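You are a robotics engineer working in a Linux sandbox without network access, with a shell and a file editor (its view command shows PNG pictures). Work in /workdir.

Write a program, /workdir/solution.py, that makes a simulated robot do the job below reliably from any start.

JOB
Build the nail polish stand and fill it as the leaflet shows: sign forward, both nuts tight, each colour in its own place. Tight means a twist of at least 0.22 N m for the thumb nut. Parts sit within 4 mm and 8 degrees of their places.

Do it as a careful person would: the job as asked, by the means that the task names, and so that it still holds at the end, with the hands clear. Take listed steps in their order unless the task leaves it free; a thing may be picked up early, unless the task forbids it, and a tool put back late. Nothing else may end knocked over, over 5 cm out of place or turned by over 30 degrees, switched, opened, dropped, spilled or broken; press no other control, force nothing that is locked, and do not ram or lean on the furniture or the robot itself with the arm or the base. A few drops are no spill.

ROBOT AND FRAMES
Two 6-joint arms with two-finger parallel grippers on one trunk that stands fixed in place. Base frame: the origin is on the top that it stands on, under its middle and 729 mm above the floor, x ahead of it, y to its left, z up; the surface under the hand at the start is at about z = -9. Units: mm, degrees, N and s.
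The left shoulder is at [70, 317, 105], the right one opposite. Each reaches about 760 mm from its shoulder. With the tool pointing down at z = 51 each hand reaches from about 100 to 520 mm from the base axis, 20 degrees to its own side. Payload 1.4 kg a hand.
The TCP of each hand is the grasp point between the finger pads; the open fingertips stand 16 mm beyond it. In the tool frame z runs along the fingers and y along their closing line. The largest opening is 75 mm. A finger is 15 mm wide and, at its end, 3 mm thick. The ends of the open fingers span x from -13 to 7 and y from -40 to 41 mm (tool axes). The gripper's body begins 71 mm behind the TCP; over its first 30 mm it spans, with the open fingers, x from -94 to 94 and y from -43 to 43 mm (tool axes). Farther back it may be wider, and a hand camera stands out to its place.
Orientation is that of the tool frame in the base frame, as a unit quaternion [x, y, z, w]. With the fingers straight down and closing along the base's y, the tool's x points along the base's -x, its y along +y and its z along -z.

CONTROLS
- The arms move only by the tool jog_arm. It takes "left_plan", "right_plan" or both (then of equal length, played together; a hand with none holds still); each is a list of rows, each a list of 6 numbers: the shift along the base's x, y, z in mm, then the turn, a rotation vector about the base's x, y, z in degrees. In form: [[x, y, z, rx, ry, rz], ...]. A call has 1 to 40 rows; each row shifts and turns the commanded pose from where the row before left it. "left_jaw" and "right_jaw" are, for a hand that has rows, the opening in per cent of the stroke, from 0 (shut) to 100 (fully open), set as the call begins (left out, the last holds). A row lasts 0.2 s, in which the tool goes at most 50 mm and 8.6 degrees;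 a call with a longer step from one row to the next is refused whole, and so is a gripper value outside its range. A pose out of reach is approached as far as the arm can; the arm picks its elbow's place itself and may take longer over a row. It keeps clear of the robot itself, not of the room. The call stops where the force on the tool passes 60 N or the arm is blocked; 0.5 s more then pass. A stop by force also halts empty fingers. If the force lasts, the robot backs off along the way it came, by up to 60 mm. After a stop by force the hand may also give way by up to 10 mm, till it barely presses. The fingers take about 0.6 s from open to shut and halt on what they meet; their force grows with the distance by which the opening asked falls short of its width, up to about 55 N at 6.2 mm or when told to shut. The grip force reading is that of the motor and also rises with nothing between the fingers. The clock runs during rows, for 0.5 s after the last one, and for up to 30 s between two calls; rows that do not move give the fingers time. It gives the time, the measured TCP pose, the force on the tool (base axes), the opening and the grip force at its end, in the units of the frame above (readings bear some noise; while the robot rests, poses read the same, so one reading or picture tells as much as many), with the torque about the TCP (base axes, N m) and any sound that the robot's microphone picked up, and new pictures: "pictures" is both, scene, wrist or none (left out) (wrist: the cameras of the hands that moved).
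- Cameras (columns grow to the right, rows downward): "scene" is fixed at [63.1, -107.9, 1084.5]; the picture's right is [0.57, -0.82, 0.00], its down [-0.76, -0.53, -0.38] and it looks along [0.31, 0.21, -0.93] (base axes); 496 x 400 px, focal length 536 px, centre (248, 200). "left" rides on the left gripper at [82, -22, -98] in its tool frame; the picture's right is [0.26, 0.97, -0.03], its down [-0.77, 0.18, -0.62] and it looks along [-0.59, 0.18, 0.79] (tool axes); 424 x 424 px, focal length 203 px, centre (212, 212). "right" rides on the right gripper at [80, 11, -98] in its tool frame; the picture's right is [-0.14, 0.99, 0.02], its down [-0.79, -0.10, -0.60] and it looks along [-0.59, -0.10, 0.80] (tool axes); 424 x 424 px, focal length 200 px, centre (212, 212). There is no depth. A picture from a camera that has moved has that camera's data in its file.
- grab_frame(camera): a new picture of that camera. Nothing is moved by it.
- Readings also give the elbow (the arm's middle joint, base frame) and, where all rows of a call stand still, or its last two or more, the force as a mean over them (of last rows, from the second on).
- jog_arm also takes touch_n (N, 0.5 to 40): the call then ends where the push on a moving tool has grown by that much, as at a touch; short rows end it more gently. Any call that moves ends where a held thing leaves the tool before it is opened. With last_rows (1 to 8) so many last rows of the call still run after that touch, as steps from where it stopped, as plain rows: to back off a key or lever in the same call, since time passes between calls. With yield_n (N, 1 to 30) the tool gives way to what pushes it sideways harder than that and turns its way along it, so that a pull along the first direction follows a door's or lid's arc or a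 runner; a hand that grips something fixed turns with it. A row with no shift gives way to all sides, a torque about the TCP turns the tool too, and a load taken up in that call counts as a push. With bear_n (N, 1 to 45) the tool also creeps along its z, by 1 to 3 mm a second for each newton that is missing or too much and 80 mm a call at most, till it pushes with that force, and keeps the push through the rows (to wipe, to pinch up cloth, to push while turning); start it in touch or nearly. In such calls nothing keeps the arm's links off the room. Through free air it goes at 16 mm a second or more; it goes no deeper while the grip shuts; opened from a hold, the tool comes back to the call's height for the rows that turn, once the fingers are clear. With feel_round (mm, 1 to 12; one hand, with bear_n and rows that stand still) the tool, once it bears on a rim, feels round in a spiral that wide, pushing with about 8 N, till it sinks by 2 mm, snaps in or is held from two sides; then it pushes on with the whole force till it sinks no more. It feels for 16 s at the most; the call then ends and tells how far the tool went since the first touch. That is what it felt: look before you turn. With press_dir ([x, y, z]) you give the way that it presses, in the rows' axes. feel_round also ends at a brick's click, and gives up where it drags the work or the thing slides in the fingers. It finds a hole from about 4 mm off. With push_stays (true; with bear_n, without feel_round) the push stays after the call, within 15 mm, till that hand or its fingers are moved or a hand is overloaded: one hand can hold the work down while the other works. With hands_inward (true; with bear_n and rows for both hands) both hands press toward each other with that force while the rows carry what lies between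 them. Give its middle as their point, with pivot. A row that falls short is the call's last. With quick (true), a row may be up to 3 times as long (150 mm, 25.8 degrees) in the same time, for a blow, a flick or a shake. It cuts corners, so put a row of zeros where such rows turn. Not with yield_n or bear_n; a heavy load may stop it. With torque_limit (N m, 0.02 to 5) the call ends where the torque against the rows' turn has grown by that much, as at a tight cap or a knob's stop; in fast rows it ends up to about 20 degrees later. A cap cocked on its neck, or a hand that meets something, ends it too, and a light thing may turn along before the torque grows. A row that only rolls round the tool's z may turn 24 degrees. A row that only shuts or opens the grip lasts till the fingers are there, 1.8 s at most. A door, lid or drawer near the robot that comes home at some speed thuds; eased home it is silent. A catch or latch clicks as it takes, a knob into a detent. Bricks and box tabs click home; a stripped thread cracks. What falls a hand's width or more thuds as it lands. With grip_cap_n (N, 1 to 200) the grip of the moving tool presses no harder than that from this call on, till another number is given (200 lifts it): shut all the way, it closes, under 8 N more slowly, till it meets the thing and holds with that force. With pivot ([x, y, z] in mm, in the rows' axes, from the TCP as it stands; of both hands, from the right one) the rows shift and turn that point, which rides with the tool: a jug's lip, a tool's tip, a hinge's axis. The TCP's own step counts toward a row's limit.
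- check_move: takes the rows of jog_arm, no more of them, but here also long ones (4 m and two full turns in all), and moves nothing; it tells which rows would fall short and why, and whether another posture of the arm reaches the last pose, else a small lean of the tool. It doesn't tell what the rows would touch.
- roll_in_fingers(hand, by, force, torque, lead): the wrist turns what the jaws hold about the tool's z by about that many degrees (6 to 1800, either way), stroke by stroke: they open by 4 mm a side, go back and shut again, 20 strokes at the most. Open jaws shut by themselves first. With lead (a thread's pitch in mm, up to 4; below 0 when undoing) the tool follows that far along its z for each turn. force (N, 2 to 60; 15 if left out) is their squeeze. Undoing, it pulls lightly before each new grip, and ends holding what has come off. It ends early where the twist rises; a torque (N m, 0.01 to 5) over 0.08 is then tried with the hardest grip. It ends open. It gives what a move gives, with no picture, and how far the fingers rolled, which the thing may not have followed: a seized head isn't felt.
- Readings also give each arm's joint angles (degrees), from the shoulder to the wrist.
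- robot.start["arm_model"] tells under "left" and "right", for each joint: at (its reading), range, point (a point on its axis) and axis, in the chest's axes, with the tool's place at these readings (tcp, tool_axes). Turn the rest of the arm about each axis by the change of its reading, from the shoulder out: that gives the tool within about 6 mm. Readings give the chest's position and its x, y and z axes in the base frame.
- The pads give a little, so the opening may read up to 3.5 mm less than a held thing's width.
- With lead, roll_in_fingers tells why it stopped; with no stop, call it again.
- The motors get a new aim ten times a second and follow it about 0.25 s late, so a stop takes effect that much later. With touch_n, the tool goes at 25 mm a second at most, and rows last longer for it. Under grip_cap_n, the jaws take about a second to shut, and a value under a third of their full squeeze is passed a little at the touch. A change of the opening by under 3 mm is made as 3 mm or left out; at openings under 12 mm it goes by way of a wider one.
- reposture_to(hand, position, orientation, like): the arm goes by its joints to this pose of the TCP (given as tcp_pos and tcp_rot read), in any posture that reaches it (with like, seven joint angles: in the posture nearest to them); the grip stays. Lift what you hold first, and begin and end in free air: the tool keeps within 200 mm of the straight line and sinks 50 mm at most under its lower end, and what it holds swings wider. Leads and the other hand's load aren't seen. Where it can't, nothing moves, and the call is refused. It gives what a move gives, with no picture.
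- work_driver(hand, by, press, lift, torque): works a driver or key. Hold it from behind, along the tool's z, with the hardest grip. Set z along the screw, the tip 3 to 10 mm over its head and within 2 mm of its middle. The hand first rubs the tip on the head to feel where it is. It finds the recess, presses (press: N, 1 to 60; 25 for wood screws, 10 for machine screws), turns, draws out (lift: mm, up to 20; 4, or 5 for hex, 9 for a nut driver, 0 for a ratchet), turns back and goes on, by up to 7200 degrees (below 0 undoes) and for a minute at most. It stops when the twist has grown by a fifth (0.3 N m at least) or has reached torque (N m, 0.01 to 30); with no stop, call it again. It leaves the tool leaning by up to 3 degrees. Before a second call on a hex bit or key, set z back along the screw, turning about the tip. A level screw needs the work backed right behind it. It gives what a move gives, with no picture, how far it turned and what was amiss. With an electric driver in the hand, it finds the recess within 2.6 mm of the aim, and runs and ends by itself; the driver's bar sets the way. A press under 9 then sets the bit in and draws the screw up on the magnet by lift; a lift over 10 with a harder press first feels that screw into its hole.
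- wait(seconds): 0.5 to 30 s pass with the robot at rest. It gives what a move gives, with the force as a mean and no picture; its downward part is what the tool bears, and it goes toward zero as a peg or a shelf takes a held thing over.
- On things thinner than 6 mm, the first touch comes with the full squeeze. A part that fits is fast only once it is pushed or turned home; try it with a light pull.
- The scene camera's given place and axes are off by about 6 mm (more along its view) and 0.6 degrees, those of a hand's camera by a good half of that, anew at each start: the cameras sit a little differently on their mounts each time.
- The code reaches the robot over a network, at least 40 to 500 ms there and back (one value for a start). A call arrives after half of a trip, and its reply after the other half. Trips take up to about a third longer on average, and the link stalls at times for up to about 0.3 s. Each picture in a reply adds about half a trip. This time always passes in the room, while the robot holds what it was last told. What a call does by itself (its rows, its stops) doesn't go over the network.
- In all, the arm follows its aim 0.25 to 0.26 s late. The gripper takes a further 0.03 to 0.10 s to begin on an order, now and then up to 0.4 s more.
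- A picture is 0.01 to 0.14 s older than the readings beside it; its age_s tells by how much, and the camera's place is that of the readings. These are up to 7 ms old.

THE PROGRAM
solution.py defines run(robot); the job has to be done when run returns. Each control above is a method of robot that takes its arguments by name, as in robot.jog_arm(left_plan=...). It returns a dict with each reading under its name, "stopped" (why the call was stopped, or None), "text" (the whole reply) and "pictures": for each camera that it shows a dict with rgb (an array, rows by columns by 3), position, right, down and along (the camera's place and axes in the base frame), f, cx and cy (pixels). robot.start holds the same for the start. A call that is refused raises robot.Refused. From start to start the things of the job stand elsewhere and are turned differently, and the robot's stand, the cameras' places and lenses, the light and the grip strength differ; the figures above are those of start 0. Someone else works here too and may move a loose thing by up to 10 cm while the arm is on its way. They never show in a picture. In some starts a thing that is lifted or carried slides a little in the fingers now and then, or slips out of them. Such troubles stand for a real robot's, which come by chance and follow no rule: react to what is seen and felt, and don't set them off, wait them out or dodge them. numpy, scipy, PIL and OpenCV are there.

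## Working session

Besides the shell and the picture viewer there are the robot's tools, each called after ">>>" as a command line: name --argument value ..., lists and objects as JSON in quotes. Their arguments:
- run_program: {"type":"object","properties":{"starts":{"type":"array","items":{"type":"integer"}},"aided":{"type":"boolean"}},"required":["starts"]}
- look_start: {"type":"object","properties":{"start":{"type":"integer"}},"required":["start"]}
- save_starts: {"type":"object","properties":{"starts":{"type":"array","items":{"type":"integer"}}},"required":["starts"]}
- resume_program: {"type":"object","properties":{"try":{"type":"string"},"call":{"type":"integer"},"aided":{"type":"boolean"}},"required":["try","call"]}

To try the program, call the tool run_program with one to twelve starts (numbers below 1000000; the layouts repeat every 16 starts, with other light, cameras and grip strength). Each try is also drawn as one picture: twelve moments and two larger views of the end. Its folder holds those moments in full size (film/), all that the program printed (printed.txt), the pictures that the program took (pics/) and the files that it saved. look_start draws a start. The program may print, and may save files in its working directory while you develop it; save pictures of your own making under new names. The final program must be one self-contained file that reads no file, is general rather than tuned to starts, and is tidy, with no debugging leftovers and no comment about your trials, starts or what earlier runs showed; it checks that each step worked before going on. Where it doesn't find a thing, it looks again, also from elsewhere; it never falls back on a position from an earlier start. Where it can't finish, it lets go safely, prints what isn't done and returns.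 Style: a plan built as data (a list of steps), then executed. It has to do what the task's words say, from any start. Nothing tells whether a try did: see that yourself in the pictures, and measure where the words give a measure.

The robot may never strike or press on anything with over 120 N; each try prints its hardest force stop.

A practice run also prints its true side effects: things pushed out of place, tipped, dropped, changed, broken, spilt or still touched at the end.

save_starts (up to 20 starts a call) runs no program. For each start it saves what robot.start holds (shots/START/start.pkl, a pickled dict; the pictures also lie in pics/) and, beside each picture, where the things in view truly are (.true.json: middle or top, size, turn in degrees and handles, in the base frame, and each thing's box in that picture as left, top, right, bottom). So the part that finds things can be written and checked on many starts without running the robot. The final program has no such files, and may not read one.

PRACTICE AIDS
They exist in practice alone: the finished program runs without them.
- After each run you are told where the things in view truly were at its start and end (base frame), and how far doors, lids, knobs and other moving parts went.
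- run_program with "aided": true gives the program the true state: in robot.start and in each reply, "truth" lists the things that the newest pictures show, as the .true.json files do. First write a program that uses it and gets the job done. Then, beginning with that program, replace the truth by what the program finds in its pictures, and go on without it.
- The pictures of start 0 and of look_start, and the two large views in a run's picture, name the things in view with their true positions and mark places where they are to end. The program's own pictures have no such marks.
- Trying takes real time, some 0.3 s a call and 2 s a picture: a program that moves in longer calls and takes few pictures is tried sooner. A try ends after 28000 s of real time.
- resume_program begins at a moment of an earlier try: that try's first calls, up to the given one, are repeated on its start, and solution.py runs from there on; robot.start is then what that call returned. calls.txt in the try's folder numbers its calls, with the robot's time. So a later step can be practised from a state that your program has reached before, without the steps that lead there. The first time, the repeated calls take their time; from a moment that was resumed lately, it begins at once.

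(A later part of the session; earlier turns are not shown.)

```bash
cd /workdir && cat src/estimate.py src/colours.py; cat dev/f2.py dev/f3.py dev/lib.py dev/prelude.py
```

```text
# ---------------------------------------------------------------- the estimate of the scene

WIDE = ((24, 8.0, True), (14, 4.0, True), (7, 2.0, True), (3, 1.2, False), (2, 0.7, False))
NEAR = WIDE[2:]
FINE = ((4, 2.0, False),) + WIDE[3:]
ROUGH = ((8, 4.0, False),) + FINE


class Thing:
    """A shape with its pose: in the base frame, or in the tool frame of the hand that holds it."""

    def __init__(self, name, shape, T):
        self.name, self.shape, self.T = name, shape, T
        self.holder = self.index = self.seat = None
        self.tone = np.array([0, 0, 0.005, 0.01])

    def pose_in(self, shot):
        return self.T if self.holder is None else shot.tool[self.holder][0] @ self.T


class Estimate:
    """An iterated Kalman filter over both arms' calibrations and the poses of all things."""

    def __init__(self, start):
        self.calibration = {side: Calibration(side, start) for side in SIDES}
        self.offset = {"left": 0, "right": 32}
        self.covariance = np.diag(np.tile(np.r_[Calibration.SIGMA, SLACK_SIGMA], 2) ** 2)
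        self.things, self.fixtures = [], []

    def doubt(self, thing, sigma, axes=np.eye(3), about=(0, 0, 0)):
        """Take up a thing, or forget how well it was known; sigma holds along axes, at its point about."""
        if thing.index is None:
            thing.index = len(self.covariance)
            self.covariance = linalg.block_diag(self.covariance, np.eye(6))
        if thing not in self.things:
            self.things.append(thing)
        spread = linalg.block_diag(axes, axes)
        spread[:3, 3:] = cross(thing.T[:3, :3] @ about, np.radians(axes).T).T
        spread = spread * np.asarray(sigma, float)
        own = slice(thing.index, thing.index + 6)
        self.covariance[own] = self.covariance[:, own] = 0
        self.covariance[own, own] = spread @ spread.T

    def arm_moved(self, side, degrees):
        """The error that the calibration leaves changes as an arm moves."""
        kept = SLACK_KEPT * math.exp(-degrees / 40)
        own = slice(self.offset[side] + 26, self.offset[side] + 32)
        self.calibration[side].slack = self.calibration[side].slack * kept
        self.covariance[own] *= kept[:, None]
        self.covariance[:, own] *= kept
        self.covariance[own, own] += np.diag(SLACK_SIGMA ** 2 * (1 - kept ** 2))

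    def match(self, shot, thing, reach, by_colour=False):
        colours = colour_map(shot, thing.shape.colour) if by_colour else None
        return EdgeMatch(shot, thing.shape, thing.pose_in(shot), self.blockers(shot, thing), reach, colours,
                         clear_of_hand(shot))

    def blockers(self, shot, thing=None):
        """The (shape, pose) pairs that may hide a thing in a shot."""
        side = OTHER[shot.side]
        if "arm" not in shot.maps:
            shot.maps["arm"] = arm_solids(self.calibration[side], shot.q[side], shot.width[side])
        others = [(other.shape, other.pose_in(shot)) for other in self.things if other is not thing]
        return others + self.fixtures + shot.maps["arm"]

    def try_fit(self, shots, thing, schedule, sigma):
        """Fit one thing with the cameras held as they are; gives its support."""
        firmness = np.diag(1 / np.asarray(sigma, float) ** 2)
        first, matches = thing.T, []
        for reach, scale, by_colour in schedule:
            matches = [m for m in (self.match(shot, thing, reach, by_colour) for shot in shots) if len(m.points) > 3]
            for _ in range(3):
                H, g = firmness.copy(), firmness @ difference(thing.T, first)
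                for match in matches:
                    J = self._own_twists(thing, match.shot)
                    curve, slope = match.equations(thing.pose_in(match.shot), scale)
                    H, g = H + J.T @ curve @ J, g + J.T @ slope
                thing.T = nudged(thing.T, -np.linalg.solve(H, g))
        return sum((match.support() for match in matches), np.zeros(2))

    @staticmethod
    def _own_twists(thing, shot):
        axes = np.eye(3) if thing.holder is None else shot.tool[thing.holder][0][:3, :3]
        return twists(thing.pose_in(shot)[:3, 3], axes)

    def update(self, shots, things, schedule=FINE, bundle=None, fingers=False):
        """Improve the whole estimate by what the shots show of the things."""
        known = len(self.covariance)
        slacks = {id(self.calibration[side].slack): (self.offset[side] + 26, self.calibration[side].slack)
                  for side in SIDES}
        for shot in shots:
            for slack in shot.slack.values():
                slacks.setdefault(id(slack), (known + 6 * (len(slacks) - 2), slack))
        past = [slack for index, slack in slacks.values() if index >= known]
        firmness = linalg.block_diag(np.linalg.inv(self.covariance), *[np.diag(SLACK_SIGMA ** -2)] * len(past))
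        moved = np.concatenate([np.zeros(known)] + past)

        def of_tool(shot, side):
            J, at, slack_at = np.zeros((6, len(moved))), self.offset[side], slacks[id(shot.slack[side])][0]
            J[:, np.r_[at:at + 20, slack_at:slack_at + 6]] = shot.tool[side][1]
            return J

        def of_camera(shot):
            J, at = of_tool(shot, shot.side), self.offset[shot.side] + 20
            J[:, at:at + 6] = twists(shot.camera[:3, 3], shot.tool[shot.side][0][:3, :3])
            return J

        def of_thing(shot, thing):
            J = np.zeros((6, len(moved))) if thing.holder is None else of_tool(shot, thing.holder)
            if thing.index is not None:
                J[:, thing.index:thing.index + 6] = self._own_twists(thing, shot)
            return J

        for shot in shots:
            shot.refresh()
        for reach, scale, by_colour in schedule:
            pairs = [(thing, self.match(shot, thing, reach, by_colour)) for shot in shots for thing in things]
            if fingers:
                pairs += [(finger, EdgeMatch(shot, finger.shape, finger.pose_in(shot), [], reach,
                                             colour_map(shot, "dark") if by_colour else None))
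                          for shot in shots for finger in fingers_in(shot)]
            pairs = [(thing, match) for thing, match in pairs if len(match.points) > 3]
            for _ in range(3):
                H, g = firmness.copy(), firmness @ moved
                if bundle is not None:
                    J = np.vstack([of_camera(shot) for shot in bundle.shots])
                    curve, slope = bundle.equations(scale)
                    H, g = H + J.T @ curve @ J, g + J.T @ slope
                for thing, match in pairs:
                    J = of_thing(match.shot, thing) - of_camera(match.shot)
                    used = np.flatnonzero(J.any(0))
                    curve, slope = match.equations(thing.pose_in(match.shot), scale)
                    H[np.ix_(used, used)] += J[:, used].T @ curve @ J[:, used]
                    g[used] += J[:, used].T @ slope
                step = -np.linalg.solve(H, g)
                moved += step
                for side, at in self.offset.items():
                    self.calibration[side].step(step[at:at + 26])
                for at, slack in slacks.values():
                    slack += step[at:at + 6]
                for thing in self.things:
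                    thing.T = nudged(thing.T, step[thing.index:thing.index + 6])
                for shot in shots:
                    shot.refresh()
        covariance = np.linalg.inv(H)[:known, :known]
        self.covariance = (covariance + covariance.T) / 2
        return {thing: sum((m.support() for t, m in pairs if t is thing), np.zeros(2)) for thing in things}


# ---------------------------------------------------------------- the colours

# Redness, blueness and lightness of each polish: in its bottle against the hand, and in print against the paper.
POLISH = {"red": ((0.86, -0.06, 0.67), (0.65, 0.04, -0.44)),
          "orange": ((0.53, -0.71, 0.81), (0.52, -0.30, -0.20)),
          "yellow": ((0.12, -1.04, 0.84), (0.12, -0.64, -0.19)),
          "green": ((-0.47, -0.67, 0.52), (-0.45, -0.39, -0.56)),
          "teal": ((-0.78, -0.05, 0.65), (-0.67, 0.00, -0.44)),
          "blue": ((-0.12, 0.62, 0.64), (-0.11, 0.55, -0.49)),
          "purple": ((0.37, 0.52, 0.45), (0.27, 0.47, -0.56)),
          "pink": ((0.37, 0.15, 0.85), (0.42, 0.22, -0.11)),
          "brown": ((0.26, -0.29, 0.32), (0.17, -0.03, -0.86)),
          "black": ((0.06, -0.16, -0.11), (-0.02, 0.02, -1.13)),
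          "grey": ((0.00, -0.02, 0.37), (-0.03, 0.03, -0.65)),
          "white": ((0.01, -0.03, 0.84), (0.00, 0.00, -0.11))}
IN_BOTTLE, IN_PRINT = np.array(list(POLISH.values())).transpose(1, 0, 2)
TONE_WEIGHTS = np.array([1, 1, 0.5])

# The leaflet's view from above: its bottles, row by row from the back and from the left, and its two nuts.
PRINTED_RINGS = np.array([(0, 18 - 17 * column, 32 - 16.5 * row) for row in range(3) for column in range(4)])
PRINTED_NUTS = np.array([(0, 30.5, 44.5), (0, -45.5, 44.5)])


def name_colours(seen, palette):
    """Give each tone a colour of its own; also tells the misfit, and by how much the next best naming is worse."""
    costs = spatial.distance.cdist(seen * TONE_WEIGHTS, palette * TONE_WEIGHTS, "sqeuclidean")
    chosen = optimize.linear_sum_assignment(costs)
    others = []
    for pair in zip(*chosen):
        barred = costs.copy()
        barred[pair] = 99
        others.append(barred[optimize.linear_sum_assignment(barred)].sum())
    return [list(POLISH)[k] for k in chosen[1]], costs[chosen].sum(), min(others) - costs[chosen].sum()


def body_tone(shot, T, blockers):
    """The tones of a bottle's polish and a one, all times how well the shot shows it."""
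    eye = shot.camera[:3, 3]
    toward = unit(apply(inv(T), eye) * (1, 1, 0))
    points = apply(T, [rot(EZ * angle) @ toward * 14 + EZ * z for angle in range(-40, 41, 20) for z in range(17, 30, 4)])
    pixels = shot.project(points)
    shown = shot.inside(pixels) & (sample(clear_of_hand(shot), pixels) > 0) & ~hidden(eye, points, blockers, -2)
    if shown.sum() < 6:
        return np.zeros(4)
    scale = T[:3, :3] @ toward @ unit(eye - points[0]) * min(shot.f / np.linalg.norm(eye - points[0]), 1.2)
    return np.r_[tones(shot, np.median(sample(shot.rgb, pixels[shown]), 0)), 1] * shown.sum() * scale ** 2


def printed_tones(shot, leaflet, step=0.5, stray=50):
    """The tones of the leaflet's twelve rings against the paper and the leaflet's pose, or None if they are not seen."""
    cells = grid((-55 - stray, -10 - stray), (40 + stray, 55 + stray), step)[..., [2, 0, 1]]
    pixels = shot.project(apply(leaflet, cells))
    unseen = ~shot.inside(pixels, 10) | (sample(cv2.erode(clear_of_hand(shot), np.ones((19, 19), np.uint8)), pixels) == 0)
    sheet = np.log(sample(cv2.GaussianBlur(shot.rgb, (0, 0), 0.7), pixels) + np.float32(6))
    radii = np.linalg.norm(grid((-9, -9), (9, 9), step), axis=2)
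    cap, ring, paper = (cv2.filter2D(sheet, -1, np.float32(zone / zone.sum()))
                        for zone in (radii < 1.6, (radii > 2.9) & (radii < 4.8), (radii > 7) & (radii < 9)))
    rings, nuts = (np.round((points - cells[0, 0])[:, 1:] / step).astype(int) for points in (PRINTED_RINGS, PRINTED_NUTS))
    reach = round(stray / step)

    def around(likeness, spots):
        return np.sort([(likeness - 9 * unseen)[i - reach:i + reach, j - reach:j + reach] for i, j in spots], 0)

    scores = np.minimum(around(((cap + paper) / 2 - ring).mean(2), rings)[:7].mean(0), 2 * around((ring - paper) @ (0, 1, -1), nuts)[0])
    if scores.max() < 0.06:
        return None
    shift = np.subtract(np.unravel_index(scores.argmax(), scores.shape), reach)
    red, green, blue = logs = (ring - paper)[tuple((rings + shift).T)].T
    return np.c_[red - green, blue - green, logs.max(0)] * -0.7 / logs.mean(), leaflet @ pose((0, *shift * step))
from lib import *
import lib
from bz import crop
w=ck('027_119',734)[0];E=w.scene
S=[Shot(d,s,E.calibration) for n in range(735,741) if os.path.exists(rdir('027_119')+'/rp/%d.pkl'%n) for d in [rp('027_119',n)] for s in SIDES if s in d['pictures']]
for v in S:
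    for s in SIDES:E.arm_moved(s,40)
    v.slack={s:E.calibration[s].slack for s in SIDES};E.align([v])
lib.log=lambda *a,**k:print(*a)
spot=w.last_seen['bottle'];t0=time.process_time()

o=[]
for k,(sc,T) in enumerate(E.candidates(S,'bottle',FALLEN['bottle'][0],(spot-150,spot+150),40)):
    t=Thing('bottle',BOTTLE,T);o1=E.overlaps(t);s=E.try_fit(S,t,FINE,(8,8,3,4,4,6));o.append((round(share(s),2),k,'%.2f'%sc,(inv(E.bench)@t.T)[:3,3].round(),t.T[:3,2].round(1),o1,E.overlaps(t),s.round()))
for x in sorted(o,key=lambda x:-x[0])[:6]:print(*x)
print(time.process_time()-t0)
from lib import *
import lib
from bz import crop
w=ck('027_119',734)[0];E=w.scene
S=[Shot(d,s,E.calibration) for n in range(735,741) if os.path.exists(rdir('027_119')+'/rp/%d.pkl'%n) for d in [rp('027_119',n)] for s in SIDES if s in d['pictures']]
for v in S:
    for s in SIDES:E.arm_moved(s,40)
    v.slack={s:E.calibration[s].slack for s in SIDES};E.align([v])
lib.log=lambda *a,**k:print(*a)
spot=w.last_seen['bottle'];t0=time.process_time()


C=E.candidates(S,'bottle',FALLEN['bottle'][0],(spot-150,spot+150),40)
t=Thing('bottle',BOTTLE,C[61][1]);print((inv(E.bench)@t.T)[:3,2:].T)
for sch in (ROUGH,ROUGH,FINE):
    s=E.try_fit(S,t,sch,(8,8,3,4,4,6));print(s,(inv(E.bench)@t.T)[:3,2:].T.ravel())
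E.doubt(t,RESTING);print(E.update(S,[x for x in E.things if x.seat]+[t],FINE)[t])
tile([crop(E,v,t,50,400) for v in S],3,'/workdir/v/a.png',1)
import os;os.environ['OPENBLAS_NUM_THREADS']='1'
import sys
from u import *
for f in 'kin calib shape edges estimate hand parts arms find colours scene grasps job'.split():exec(compile(open(f'/workdir/src/{f}.py').read(),f'/workdir/src/{f}.py','exec'))
cv2.setNumThreads(1)
def draw(E,v,things=None,s=2,crop=None):
    v.refresh();im=cv2.resize(v.rgb,None,fx=s,fy=s,interpolation=cv2.INTER_CUBIC)
    for t in things or E.things:
        m=E.match(v,t,2)
        if not len(m.points):continue
        m.equations(t.pose_in(v),.6)
        for p,e in zip(m.pixels,m.miss):cv2.circle(im,tuple(np.round((p+.5)*s-.5).astype(int)),1,(0,255,0) if abs(e)<.5 else (0,80,255) if abs(e)<1 else (255,0,0),-1)
    return im[::-1,::-1]
log=lambda *a:None
show=lambda *a:None
def mkarms(E,start):
    D=Drive(type('R',(),dict(start=start)),E);A=[Arm(s,D,E) for s in SIDES];A[0].other=A[1];A[1].other=A[0];return D,A
def views(E,S):
    for v in S:v.refresh()
    return [dict(rgb=v.rgb,f=v.f,C=inv(E.base.T)@v.camera) for v in S]
import ast
def replies(run):
    out={}
    for blk in open(glob.glob(f'/workdir/runs/{run}*/replies.txt')[0]).read()[1:].split('\n#'):
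        d={}
        for l in blk.split('\n')[1:]:
            if ': ' in l:
                k,v=l.split(': ',1)
                try:d[k]=ast.literal_eval(v)
                except Exception:pass
        out[int(blk.split()[0])]=d
    return out
_s=open('/workdir/dev/prelude.py').read()
exec(_s[:_s.index('def log(')]+_s[_s.index('class _P'):])
def rdir(r):return glob.glob('/workdir/runs/'+(r.replace('_','_start') if '_' in r and 'start' not in r else r+'*'))[0]
def ck(r,n):return restore(f'{rdir(r)}/ck/{n}.pkl')
def rp(r,n):return pickle.load(open(f'{rdir(r)}/rp/{n}.pkl','rb'))
def pic(run,name):
    p=json.load(open(f'{rdir(run)}/pics/{name}.json'));p['rgb']=np.array(Image.open(f'{rdir(run)}/pics/{name}.png'))[...,:3];return p
log=lambda *a,**k:None
record=checkpoint=lambda *a:None
def tr(r,n):return restore(f"{rdir(r)}/tr/{n}.pkl")


# ---- DEV prelude
import os, pickle, traceback
np.set_printoptions(precision=2, suppress=True, linewidth=220)
cv2.setNumThreads(1)
class Rec:
    calls = 0; t = 0; last = None
    def __init__(s, r): s.r = r; s.start = r.start; s.Refused = r.Refused
    def __getattr__(s, n):
        f = getattr(s.r, n)
        def g(**k):
            Rec.calls += 1; d = f(**k); Rec.t = d.get('time_s', Rec.t); Rec.last = d
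            with open('replies.txt', 'a') as o: o.write('#%d %s %s\n%s\n' % (Rec.calls, n, {a: (len(b) if isinstance(b, list) else b) for a, b in k.items()}, d['text']))
            if d.get('pictures'):
                os.makedirs('rp', exist_ok=True); pickle.dump(d, open('rp/%d.pkl' % Rec.calls, 'wb'))
            extra = [l for l in d['text'].split('\n') if l.strip() and not l.startswith(('left_', 'right_', 'time_s', 'chest', 'left joints', 'right joints'))]
            extra = [l for l in extra if 'icture' not in l and 'rows' not in l[:40]] if not d.get('stopped') else extra
            if extra: log('   >>', ' | '.join(extra)[:300])
            return d
        return g
def log(*a, file='log.txt'):
    with open(file, 'a') as o: print('%d %.0f' % (Rec.calls, Rec.t), *[('%.2f' % x if isinstance(x, float) else x) for x in a], file=o)
def show(E, shots, s=2):
    os.makedirs('ov', exist_ok=True); ims = []
    for v in shots[:4]:
        v.refresh(); im = cv2.resize(v.rgb, None, fx=s, fy=s, interpolation=cv2.INTER_CUBIC)
        for t in E.things:
            m = E.match(v, t, 2)
            if not len(m.points): continue
            m.equations(t.pose_in(v), .6)
            for p, e in zip(m.pixels, m.miss): cv2.circle(im, tuple(np.round((p + .5) * s - .5).astype(int)), 1, (0, 255, 0) if abs(e) < .5 else (0, 80, 255) if abs(e) < 1 else (255, 0, 0), -1)
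        ims.append(im[:640][::-1, ::-1, ::-1])
    if ims: cv2.imwrite('ov/%04d.jpg' % Rec.calls, np.hstack(ims), [1, 88])
class _P(pickle.Pickler):
    def persistent_id(s, o):
        if isinstance(o, Rec): return 'robot'
        if isinstance(o, (type, Shape)):
            for k, v in globals().items():
                if v is o and k[0].isupper() and k != 'Rotation': return k
def checkpoint(*state):
    os.makedirs('ck', exist_ok=True)
    with open('ck/%d.pkl' % Rec.calls, 'wb') as f: _P(f).dump((Rec.calls, state))
    log('CHECKPOINT cpu %.0f' % time.process_time())
def restore(path, robot=None):
    u = pickle.Unpickler(open(path, 'rb'))
    class U(pickle.Unpickler):
        def persistent_load(s, k): return robot if k == 'robot' else globals()[k]
    Rec.calls, state = U(open(path, 'rb')).load()
    return state
def record(*state):
    os.makedirs('tr', exist_ok=True)
    with open('tr/%d.pkl' % Rec.calls, 'wb') as f: _P(f).dump((Rec.calls, state))
```

```bash
cd /workdir && cat dev/ed.py && cat src/shape.py src/hand.py | head -290
```

```text
def P(f):return '/workdir/src/'+f+('' if f.endswith('.py') else '.py')
def sub(f,a,b):
    s=open(P(f)).read();assert s.count(a)==1,(f,a,s.count(a));open(P(f),'w').write(s.replace(a,b))
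def between(f,a,b,new):
    s=open(P(f)).read();i=s.index(a);j=s.index(b,i) if b else len(s);open(P(f),'w').write(s[:i]+new+s[j:])


# ---------------------------------------------------------------- shapes

class Shape:
    """A rigid thing: solids for collisions and hiding, and edges to be found in pictures.

    An edge sample holds its point, its tangent, the normals and widths of the two faces
    that meet there, and the length of edge that it stands for.
    """

    def __init__(self, colour):
        self.colour = colour
        self.solids = np.zeros((0, 7))
        self.edges = np.zeros((0, 15))
        self.flanks = np.zeros((0, 5))
        self.body = np.zeros((0, 3))

    def solid(self, low, high, is_round=False):
        low, high = np.array(low, float), np.array(high, float)
        self.solids = np.vstack([self.solids, np.r_[(low + high) / 2, np.abs(high - low) / 2, is_round]])
        low, high = (self.solids[:, :3] - self.solids[:, 3:6]).min(0), (self.solids[:, :3] + self.solids[:, 3:6]).max(0)
        self.centre, self.half, self.radius = (low + high) / 2, (high - low) / 2, np.linalg.norm(high - low) / 2
        return self

    def line(self, a, b, first, second, widths=(50, 50), step=2.5):
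        a, b = np.array(a, float), np.array(b, float)
        length = np.linalg.norm(b - a)
        count = max(1, int((length - 1) / (step if length < 60 else 1.6 * step)))
        along = (np.arange(count) + 1) / (count + 1)
        rest = np.r_[unit(b - a), first, second, widths, length / (count + 1)]
        self.edges = np.vstack([self.edges, np.c_[a + along[:, None] * (b - a), np.tile(rest, (count, 1))]])

    def outline(self, corners, normal, depth, face=50, hole=False, step=2.5):
        """The rim of a flat face, its corners counterclockwise about normal."""
        corners = np.array(corners, float)
        for a, b in zip(corners, np.roll(corners, -1, 0)):
            wall = unit(cross(b - a, normal)) * (-1 if hole else 1)
            self.line(a, b, normal, wall if depth else normal, (face, depth or face), step)

    def rectangle(self, x, y, half_x, half_y, z, depth, **options):
        signs = ((-1, -1), (1, -1), (1, 1), (-1, 1))
        self.outline([(x + i * half_x, y + j * half_y, z) for i, j in signs], EZ, depth, **options)

    def prism(self, corners, normal, depth, face=50, step=2.5):
        """All edges of a flat face drawn out backwards by depth."""
        corners = np.array(corners, float)
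        self.outline(corners, normal, depth, face, step=step)
        self.outline(corners[::-1] - depth * normal, -normal, depth, face, step=step)
        for a, b, c in zip(np.roll(corners, 1, 0), corners, np.roll(corners, -1, 0)):
            if cross(b - a, c - b) @ normal > 0:
                self.line(b, b - depth * normal, unit(cross(b - a, normal)), unit(cross(c - b, normal)),
                          (np.linalg.norm(b - a), np.linalg.norm(c - b)), step)

    def box(self, low, high, face=None, step=2.5):
        (x0, y0, z0), (x1, y1, z1) = low, high
        self.prism([(x0, y0, z1), (x1, y0, z1), (x1, y1, z1), (x0, y1, z1)], EZ, z1 - z0,
                   face or min(x1 - x0, y1 - y0), step)
        return self.solid(low, high)

    def taper(self, x, low, high):
        """The four rising edges of a block between two cuts (half x, half y, z)."""
        slope = np.subtract(low, high)[:2] / (high[2] - low[2])
        for i, j in itertools.product((-1, 1), repeat=2):
            self.line(*((x + i * a, j * b, z) for a, b, z in (low, high)), unit((i, 0, slope[0])), unit((0, j, slope[1])),
                      (2 * low[1], 2 * low[0]))

    def ring(self, centre, radius, normal, depth, hole=False):
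        count = int(max(12, radius * 2.4))
        for angle in np.arange(count) * 2 * math.pi / count:
            out = np.array([math.cos(angle), math.sin(angle), 0])
            self.edges = np.vstack([self.edges, np.r_[centre + radius * out, cross(EZ, out), normal,
                                                      -out if hole else out, 2 * radius, depth, 6.3 * radius / count]])

    def flank(self, x, y, low, high):
        """The outline of an upright round wall between two (radius, z) pairs."""
        count = max(2, int((high[1] - low[1]) / 2))
        for t in (np.arange(count) + 0.5) / count:
            radius, z = np.array(low) * (1 - t) + np.array(high) * t
            self.flanks = np.vstack([self.flanks, (x, y, z, radius, (high[1] - low[1]) / count)])

    def lathe(self, profile):
        """A bulging round body from (radius, z) pairs."""
        angles = np.radians(np.arange(0, 360, 7.5))
        self.body = np.vstack([np.c_[radius * np.cos(angles), radius * np.sin(angles), 0 * angles + z] for radius, z in profile])

    def post(self, x, y, radius, z0, z1):
        return self.solid((x - radius, y - radius, z0), (x + radius, y + radius, z1), True)

    def balls(self):
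        """Balls (x, y, z, radius) that stand for the shape."""
        return np.vstack([self.edges[::2, :4] * (1, 1, 1, 0), self.flanks[::2, :4] * (1, 1, 1, 0.5), self.body[::4] @ np.eye(3, 4)])

    def _body_outline(self, eye, step=2.0):
        rays = eye - self.body
        toward = unit(rays.mean(0))
        across = unit(cross(toward, (0.01, 0, 1)))
        flat = rays @ np.c_[across, cross(toward, across)] / (rays @ toward)[:, None] * (rays @ toward).mean()
        loop = cv2.convexHull(flat.astype(np.float32), returnPoints=False)[:, 0]
        loop = np.r_[loop, loop[0]]
        gone = np.r_[0, np.cumsum(np.linalg.norm(np.diff(flat[loop], axis=0), axis=1))]
        points = np.array([np.interp(np.arange(0, gone[-1] - step / 2, step), gone, axis) for axis in self.body[loop].T]).T
        out = cross(np.roll(points, -1, 0) - np.roll(points, 1, 0), toward)
        out /= np.linalg.norm(out, axis=1, keepdims=True)
        return np.c_[points, cross(toward, out), out + toward / 2, out - toward / 2, np.tile((50, 50, step), (len(out), 1))]

    def edges_from(self, eye):
        """All edge samples for an eye given in the shape's frame."""
        rows = [self.edges]
        if len(self.body) and np.linalg.norm(eye - self.centre) > 1.2 * self.radius:
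            rows.append(self._body_outline(eye))
        toward = (eye - self.flanks[:, :3]) * (1, 1, 0)
        distance = np.maximum(np.linalg.norm(toward, axis=1, keepdims=True), 1e-6)
        toward, radius = toward / distance, self.flanks[:, 3:4]
        near = np.minimum(radius / distance, 1)
        for way in (-1, 1):
            out = near * toward + way * np.sqrt(1 - near ** 2) * cross(EZ, toward)
            ones = np.ones_like(radius)
            rows.append(np.hstack([self.flanks[:, :3] + radius * out, ones * EZ, out + toward / 2, out - toward / 2,
                                   ones * (50, 50), self.flanks[:, 4:]])[near[:, 0] < 0.7])
        return np.vstack(rows)

    def hides(self, eye, points, shrink=0.25):
        """Whether a solid lies between the eye and each point, all in the shape's frame."""
        start = (eye - self.solids[:, :3])[:, None]
        half = self.solids[:, None, 3:6] - shrink
        ray = (points - eye + 1e-9)[None]
        near, far = -start / ray - half / np.abs(ray), -start / ray + half / np.abs(ray)
        for k in np.flatnonzero(self.solids[:, 6]):
            square = (ray[0, :, :2] ** 2).sum(1)
            middle = -(ray[0, :, :2] @ start[k, 0, :2]) / square
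            room = middle ** 2 - (start[k, 0, :2] @ start[k, 0, :2] - half[k, 0, 0] ** 2) / square
            room = np.sign(room) * np.sqrt(np.abs(room))
            near[k, :, :2], far[k, :, :2] = (middle - room)[:, None], (middle + room)[:, None]
        return (np.maximum(near.max(2), 0) < np.minimum(far.min(2), 1)).any(0)

    def distance(self, points):
        """Signed distance from each point, given in the shape's frame."""
        offset = np.abs(points[None] - self.solids[:, None, :3])
        for k in np.flatnonzero(self.solids[:, 6]):
            offset[k, :, 0], offset[k, :, 1] = np.hypot(offset[k, :, 0], offset[k, :, 1]), -99
        offset -= self.solids[:, None, 3:6]
        outside = np.maximum(offset, 0)
        return (np.sqrt(np.einsum("kni,kni->kn", outside, outside)) + np.minimum(offset.max(2), 0)).min(0)


# ---------------------------------------------------------------- the hand in its own camera

# Cuts through a finger from its tip up: z, x of its back edge, thickness.
FINGER_CUTS = ((16, -6, 2.8), (-10, -29, 7.2), (-30, -50, 16), (-50, -76, 25), (-62, -97, 30), (-72, -97, 32))
FINGER_FRONT = 7.0


def finger_shape(way):
    """The edges of a finger that its hand's camera sees against the background."""
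    shape = Shape("dark").solid((-97, -1, -110), (-96, 1, -109))
    shape.line((5.9, way * 3.36, 12.55), (6.1, way * 7.31, -10.45), EX, way * EY / 5 - EX)
    shape.line((6.1, way * 9.32, -15.45), (6.4, way * 22.11, -46.45), EX, way * EY / 5 - EX)
    shape.line((5.9, -way * 0.5, 15.75), (5.9, way * 1.5, 15.75), EX, EZ)
    shape.line((-7.2, -way * 0.17, 13.55), (-27.5, way * 0.57, -8.45), -way * EY, -EX)
    if way > 0:
        shape.line((6.4, -32, -62.95), (6.4, -25, -62.95), EX, EZ)
    return shape


FINGER_SHAPES = {way: finger_shape(way) for way in (-1, 1)}


def fingers_in(shot):
    fingers = [Thing("finger", shape, pose(way * EY * shot.width[shot.side] / 2))
               for way, shape in FINGER_SHAPES.items()]
    for finger in fingers:
        finger.holder = shot.side
    return fingers


def hand_mask(shot):
    mask = np.zeros(shot.rgb.shape[:2], np.uint8)
    half = shot.width[shot.side] / 2
    pieces = [[(x, y, z) for x in (-97, 8) for y in (-45, 45) for z in (-63, -140)]]
    for way in (-1, 1):
        for cuts in zip(FINGER_CUTS, FINGER_CUTS[1:]):
            pieces.append([(x, way * (half + y), z) for z, back, thick in cuts
                           for x in (back, FINGER_FRONT - 1) for y in (0, thick)])
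    for piece in pieces:
        pixels = np.clip(shot.project(apply(shot.tool[shot.side][0], piece)), -2000, 2000)
        cv2.fillConvexPoly(mask, cv2.convexHull(np.round(pixels).astype(np.int32)), 1)
    return mask


def clear_of_hand(shot):
    """1 where the shot shows something else than its own hand."""
    if "clear" not in shot.maps:
        shot.maps["clear"] = 1 - cv2.dilate(hand_mask(shot), np.ones((5, 5), np.uint8))
    return shot.maps["clear"]


# ---------------------------------------------------------------- the room that an arm takes

FINGER_LEVELS = (16, 11, 6, 0, -6, -13, -21, -30, -40, -51, -62)
LINK_SHAPES = {0: Shape(None).post(0, 0, 58, -105, 45).solid((-36, -106, -105), (36, 106, -47)),
               1: Shape(None).post(0, 0, 48, -35, 300),
               2: Shape(None).solid((-40, -42, -38), (60, 42, 95)).solid((60, -38, 25), (278, 38, 95)),
               3: Shape(None).solid((-33, -33, -107), (82, 33, 0))}
LINK_BALLS = {1: [(0, 0, z, 48) for z in (170, 220, 264)],
              2: [(x, 0, 60, 42) for x in (45, 95, 145, 195, 245)],
              3: [(0, 0, -74, 36), (62, 0, -74, 36), (50, 0, -30, 30)]}


def finger_cut(z):
    """The x of a finger's back edge and its thickness at this z."""
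    levels, backs, widths = np.array(FINGER_CUTS[::-1], float).T
    return np.interp(z, levels, backs), np.interp(z, levels, widths)


def camera_middle(mount):
    return apply(mount, (0, 0, -16))


@functools.lru_cache(None)
def gripper_balls(width):
    balls = []
    for z in FINGER_LEVELS:
        back, thick = finger_cut(z)
        for x in np.linspace(back, FINGER_FRONT, 3 + int(-back / 14)):
            balls += [(x, way * (width / 2 + y), z, 0) for way in (-1, 1) for y in (0, thick)]
    balls += [(x, y, z, 10) for x in np.linspace(-88, -1, 6) for y in np.linspace(-36, 36, 6) for z in (-72, -96)]
    balls += [(x, y, -84, 10) for x in (-88, -1) for y in np.linspace(-36, 36, 6)]
    return np.array(balls + [(-44, 0, z, 31) for z in (-105, -122, -140)], float)


def hand_balls(width, mount):
    """Balls (x, y, z, radius) in the tool frame that stand for a hand with its camera."""
    camera = camera_middle(mount)
    stalk = [(*(t * camera + (1 - t) * np.array([-20, 0, -120])), 12) for t in (0.2, 0.35, 0.5, 0.65, 0.8)]
    return np.vstack([gripper_balls(round(width)), stalk, (*camera, 21)])


def hand_shape(width, mount):
    camera = camera_middle(mount)
    shape = Shape(None).solid((-97, -45, -105), (8, 45, -63)).post(-44, 0, 30, -166, -105)
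    shape.solid(camera - 17, camera + 17).solid((-20, min(camera[1], 0) - 8, -130), (camera[0], max(camera[1], 0) + 8, -106))
    for low, high in zip(FINGER_LEVELS, FINGER_LEVELS[1:]):
        back, thick = finger_cut(high)
        for way in (-1, 1):
            shape.solid((back, way * (width / 2 - 0.5), low + 1), (FINGER_FRONT + 1, way * (width / 2 + thick + 1), high))
    return shape


def arm_solids(calibration, q, width):
    """The (shape, pose) pairs of an arm with its hand."""
    frames = calibration.frames(q)
    links = [(shape, frames[link]) for link, shape in LINK_SHAPES.items()]
    return links + [(hand_shape(width, calibration.mount), frames[-1])]


def moved_balls(T, balls):
    balls = np.asarray(balls, float)
    return np.c_[apply(T, balls[:, :3]), balls[:, 3]]


class Obstacles:
    """The solids of several (shape, pose) pairs."""

    FAR = 40.0

    def __init__(self, placed):
        self.centre = np.vstack([apply(T, shape.solids[:, :3]) for shape, T in placed])
        self.axes = np.array([T[:3, :3] for shape, T in placed for _ in shape.solids])
        solids = np.vstack([shape.solids for shape, _ in placed])
        self.half, self.is_round = solids[:, 3:6], solids[:, 6] > 0
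        self.extent = np.einsum("nij,nj->ni", np.abs(self.axes), self.half) + self.FAR

    def gap(self, balls):
        """The least distance between the balls and the solids, FAR at most."""
        low, high = (balls[:, :3] - balls[:, 3:]).min(0), (balls[:, :3] + balls[:, 3:]).max(0)
        near = ((self.centre + self.extent > low) & (self.centre - self.extent < high)).all(1)
        if not near.any():
            return self.FAR
        offset = np.abs(self.axes[near].transpose(0, 2, 1) @ (balls[:, :3].T - self.centre[near, :, None]))
        is_round = self.is_round[near]
        offset[is_round, 0], offset[is_round, 1] = np.hypot(offset[is_round, 0], offset[is_round, 1]), -99
        offset -= self.half[near, :, None]
        distance = np.sqrt((np.maximum(offset, 0) ** 2).sum(1)) + np.minimum(offset.max(1), 0)
        return min(self.FAR, (distance - balls[:, 3]).min())
```

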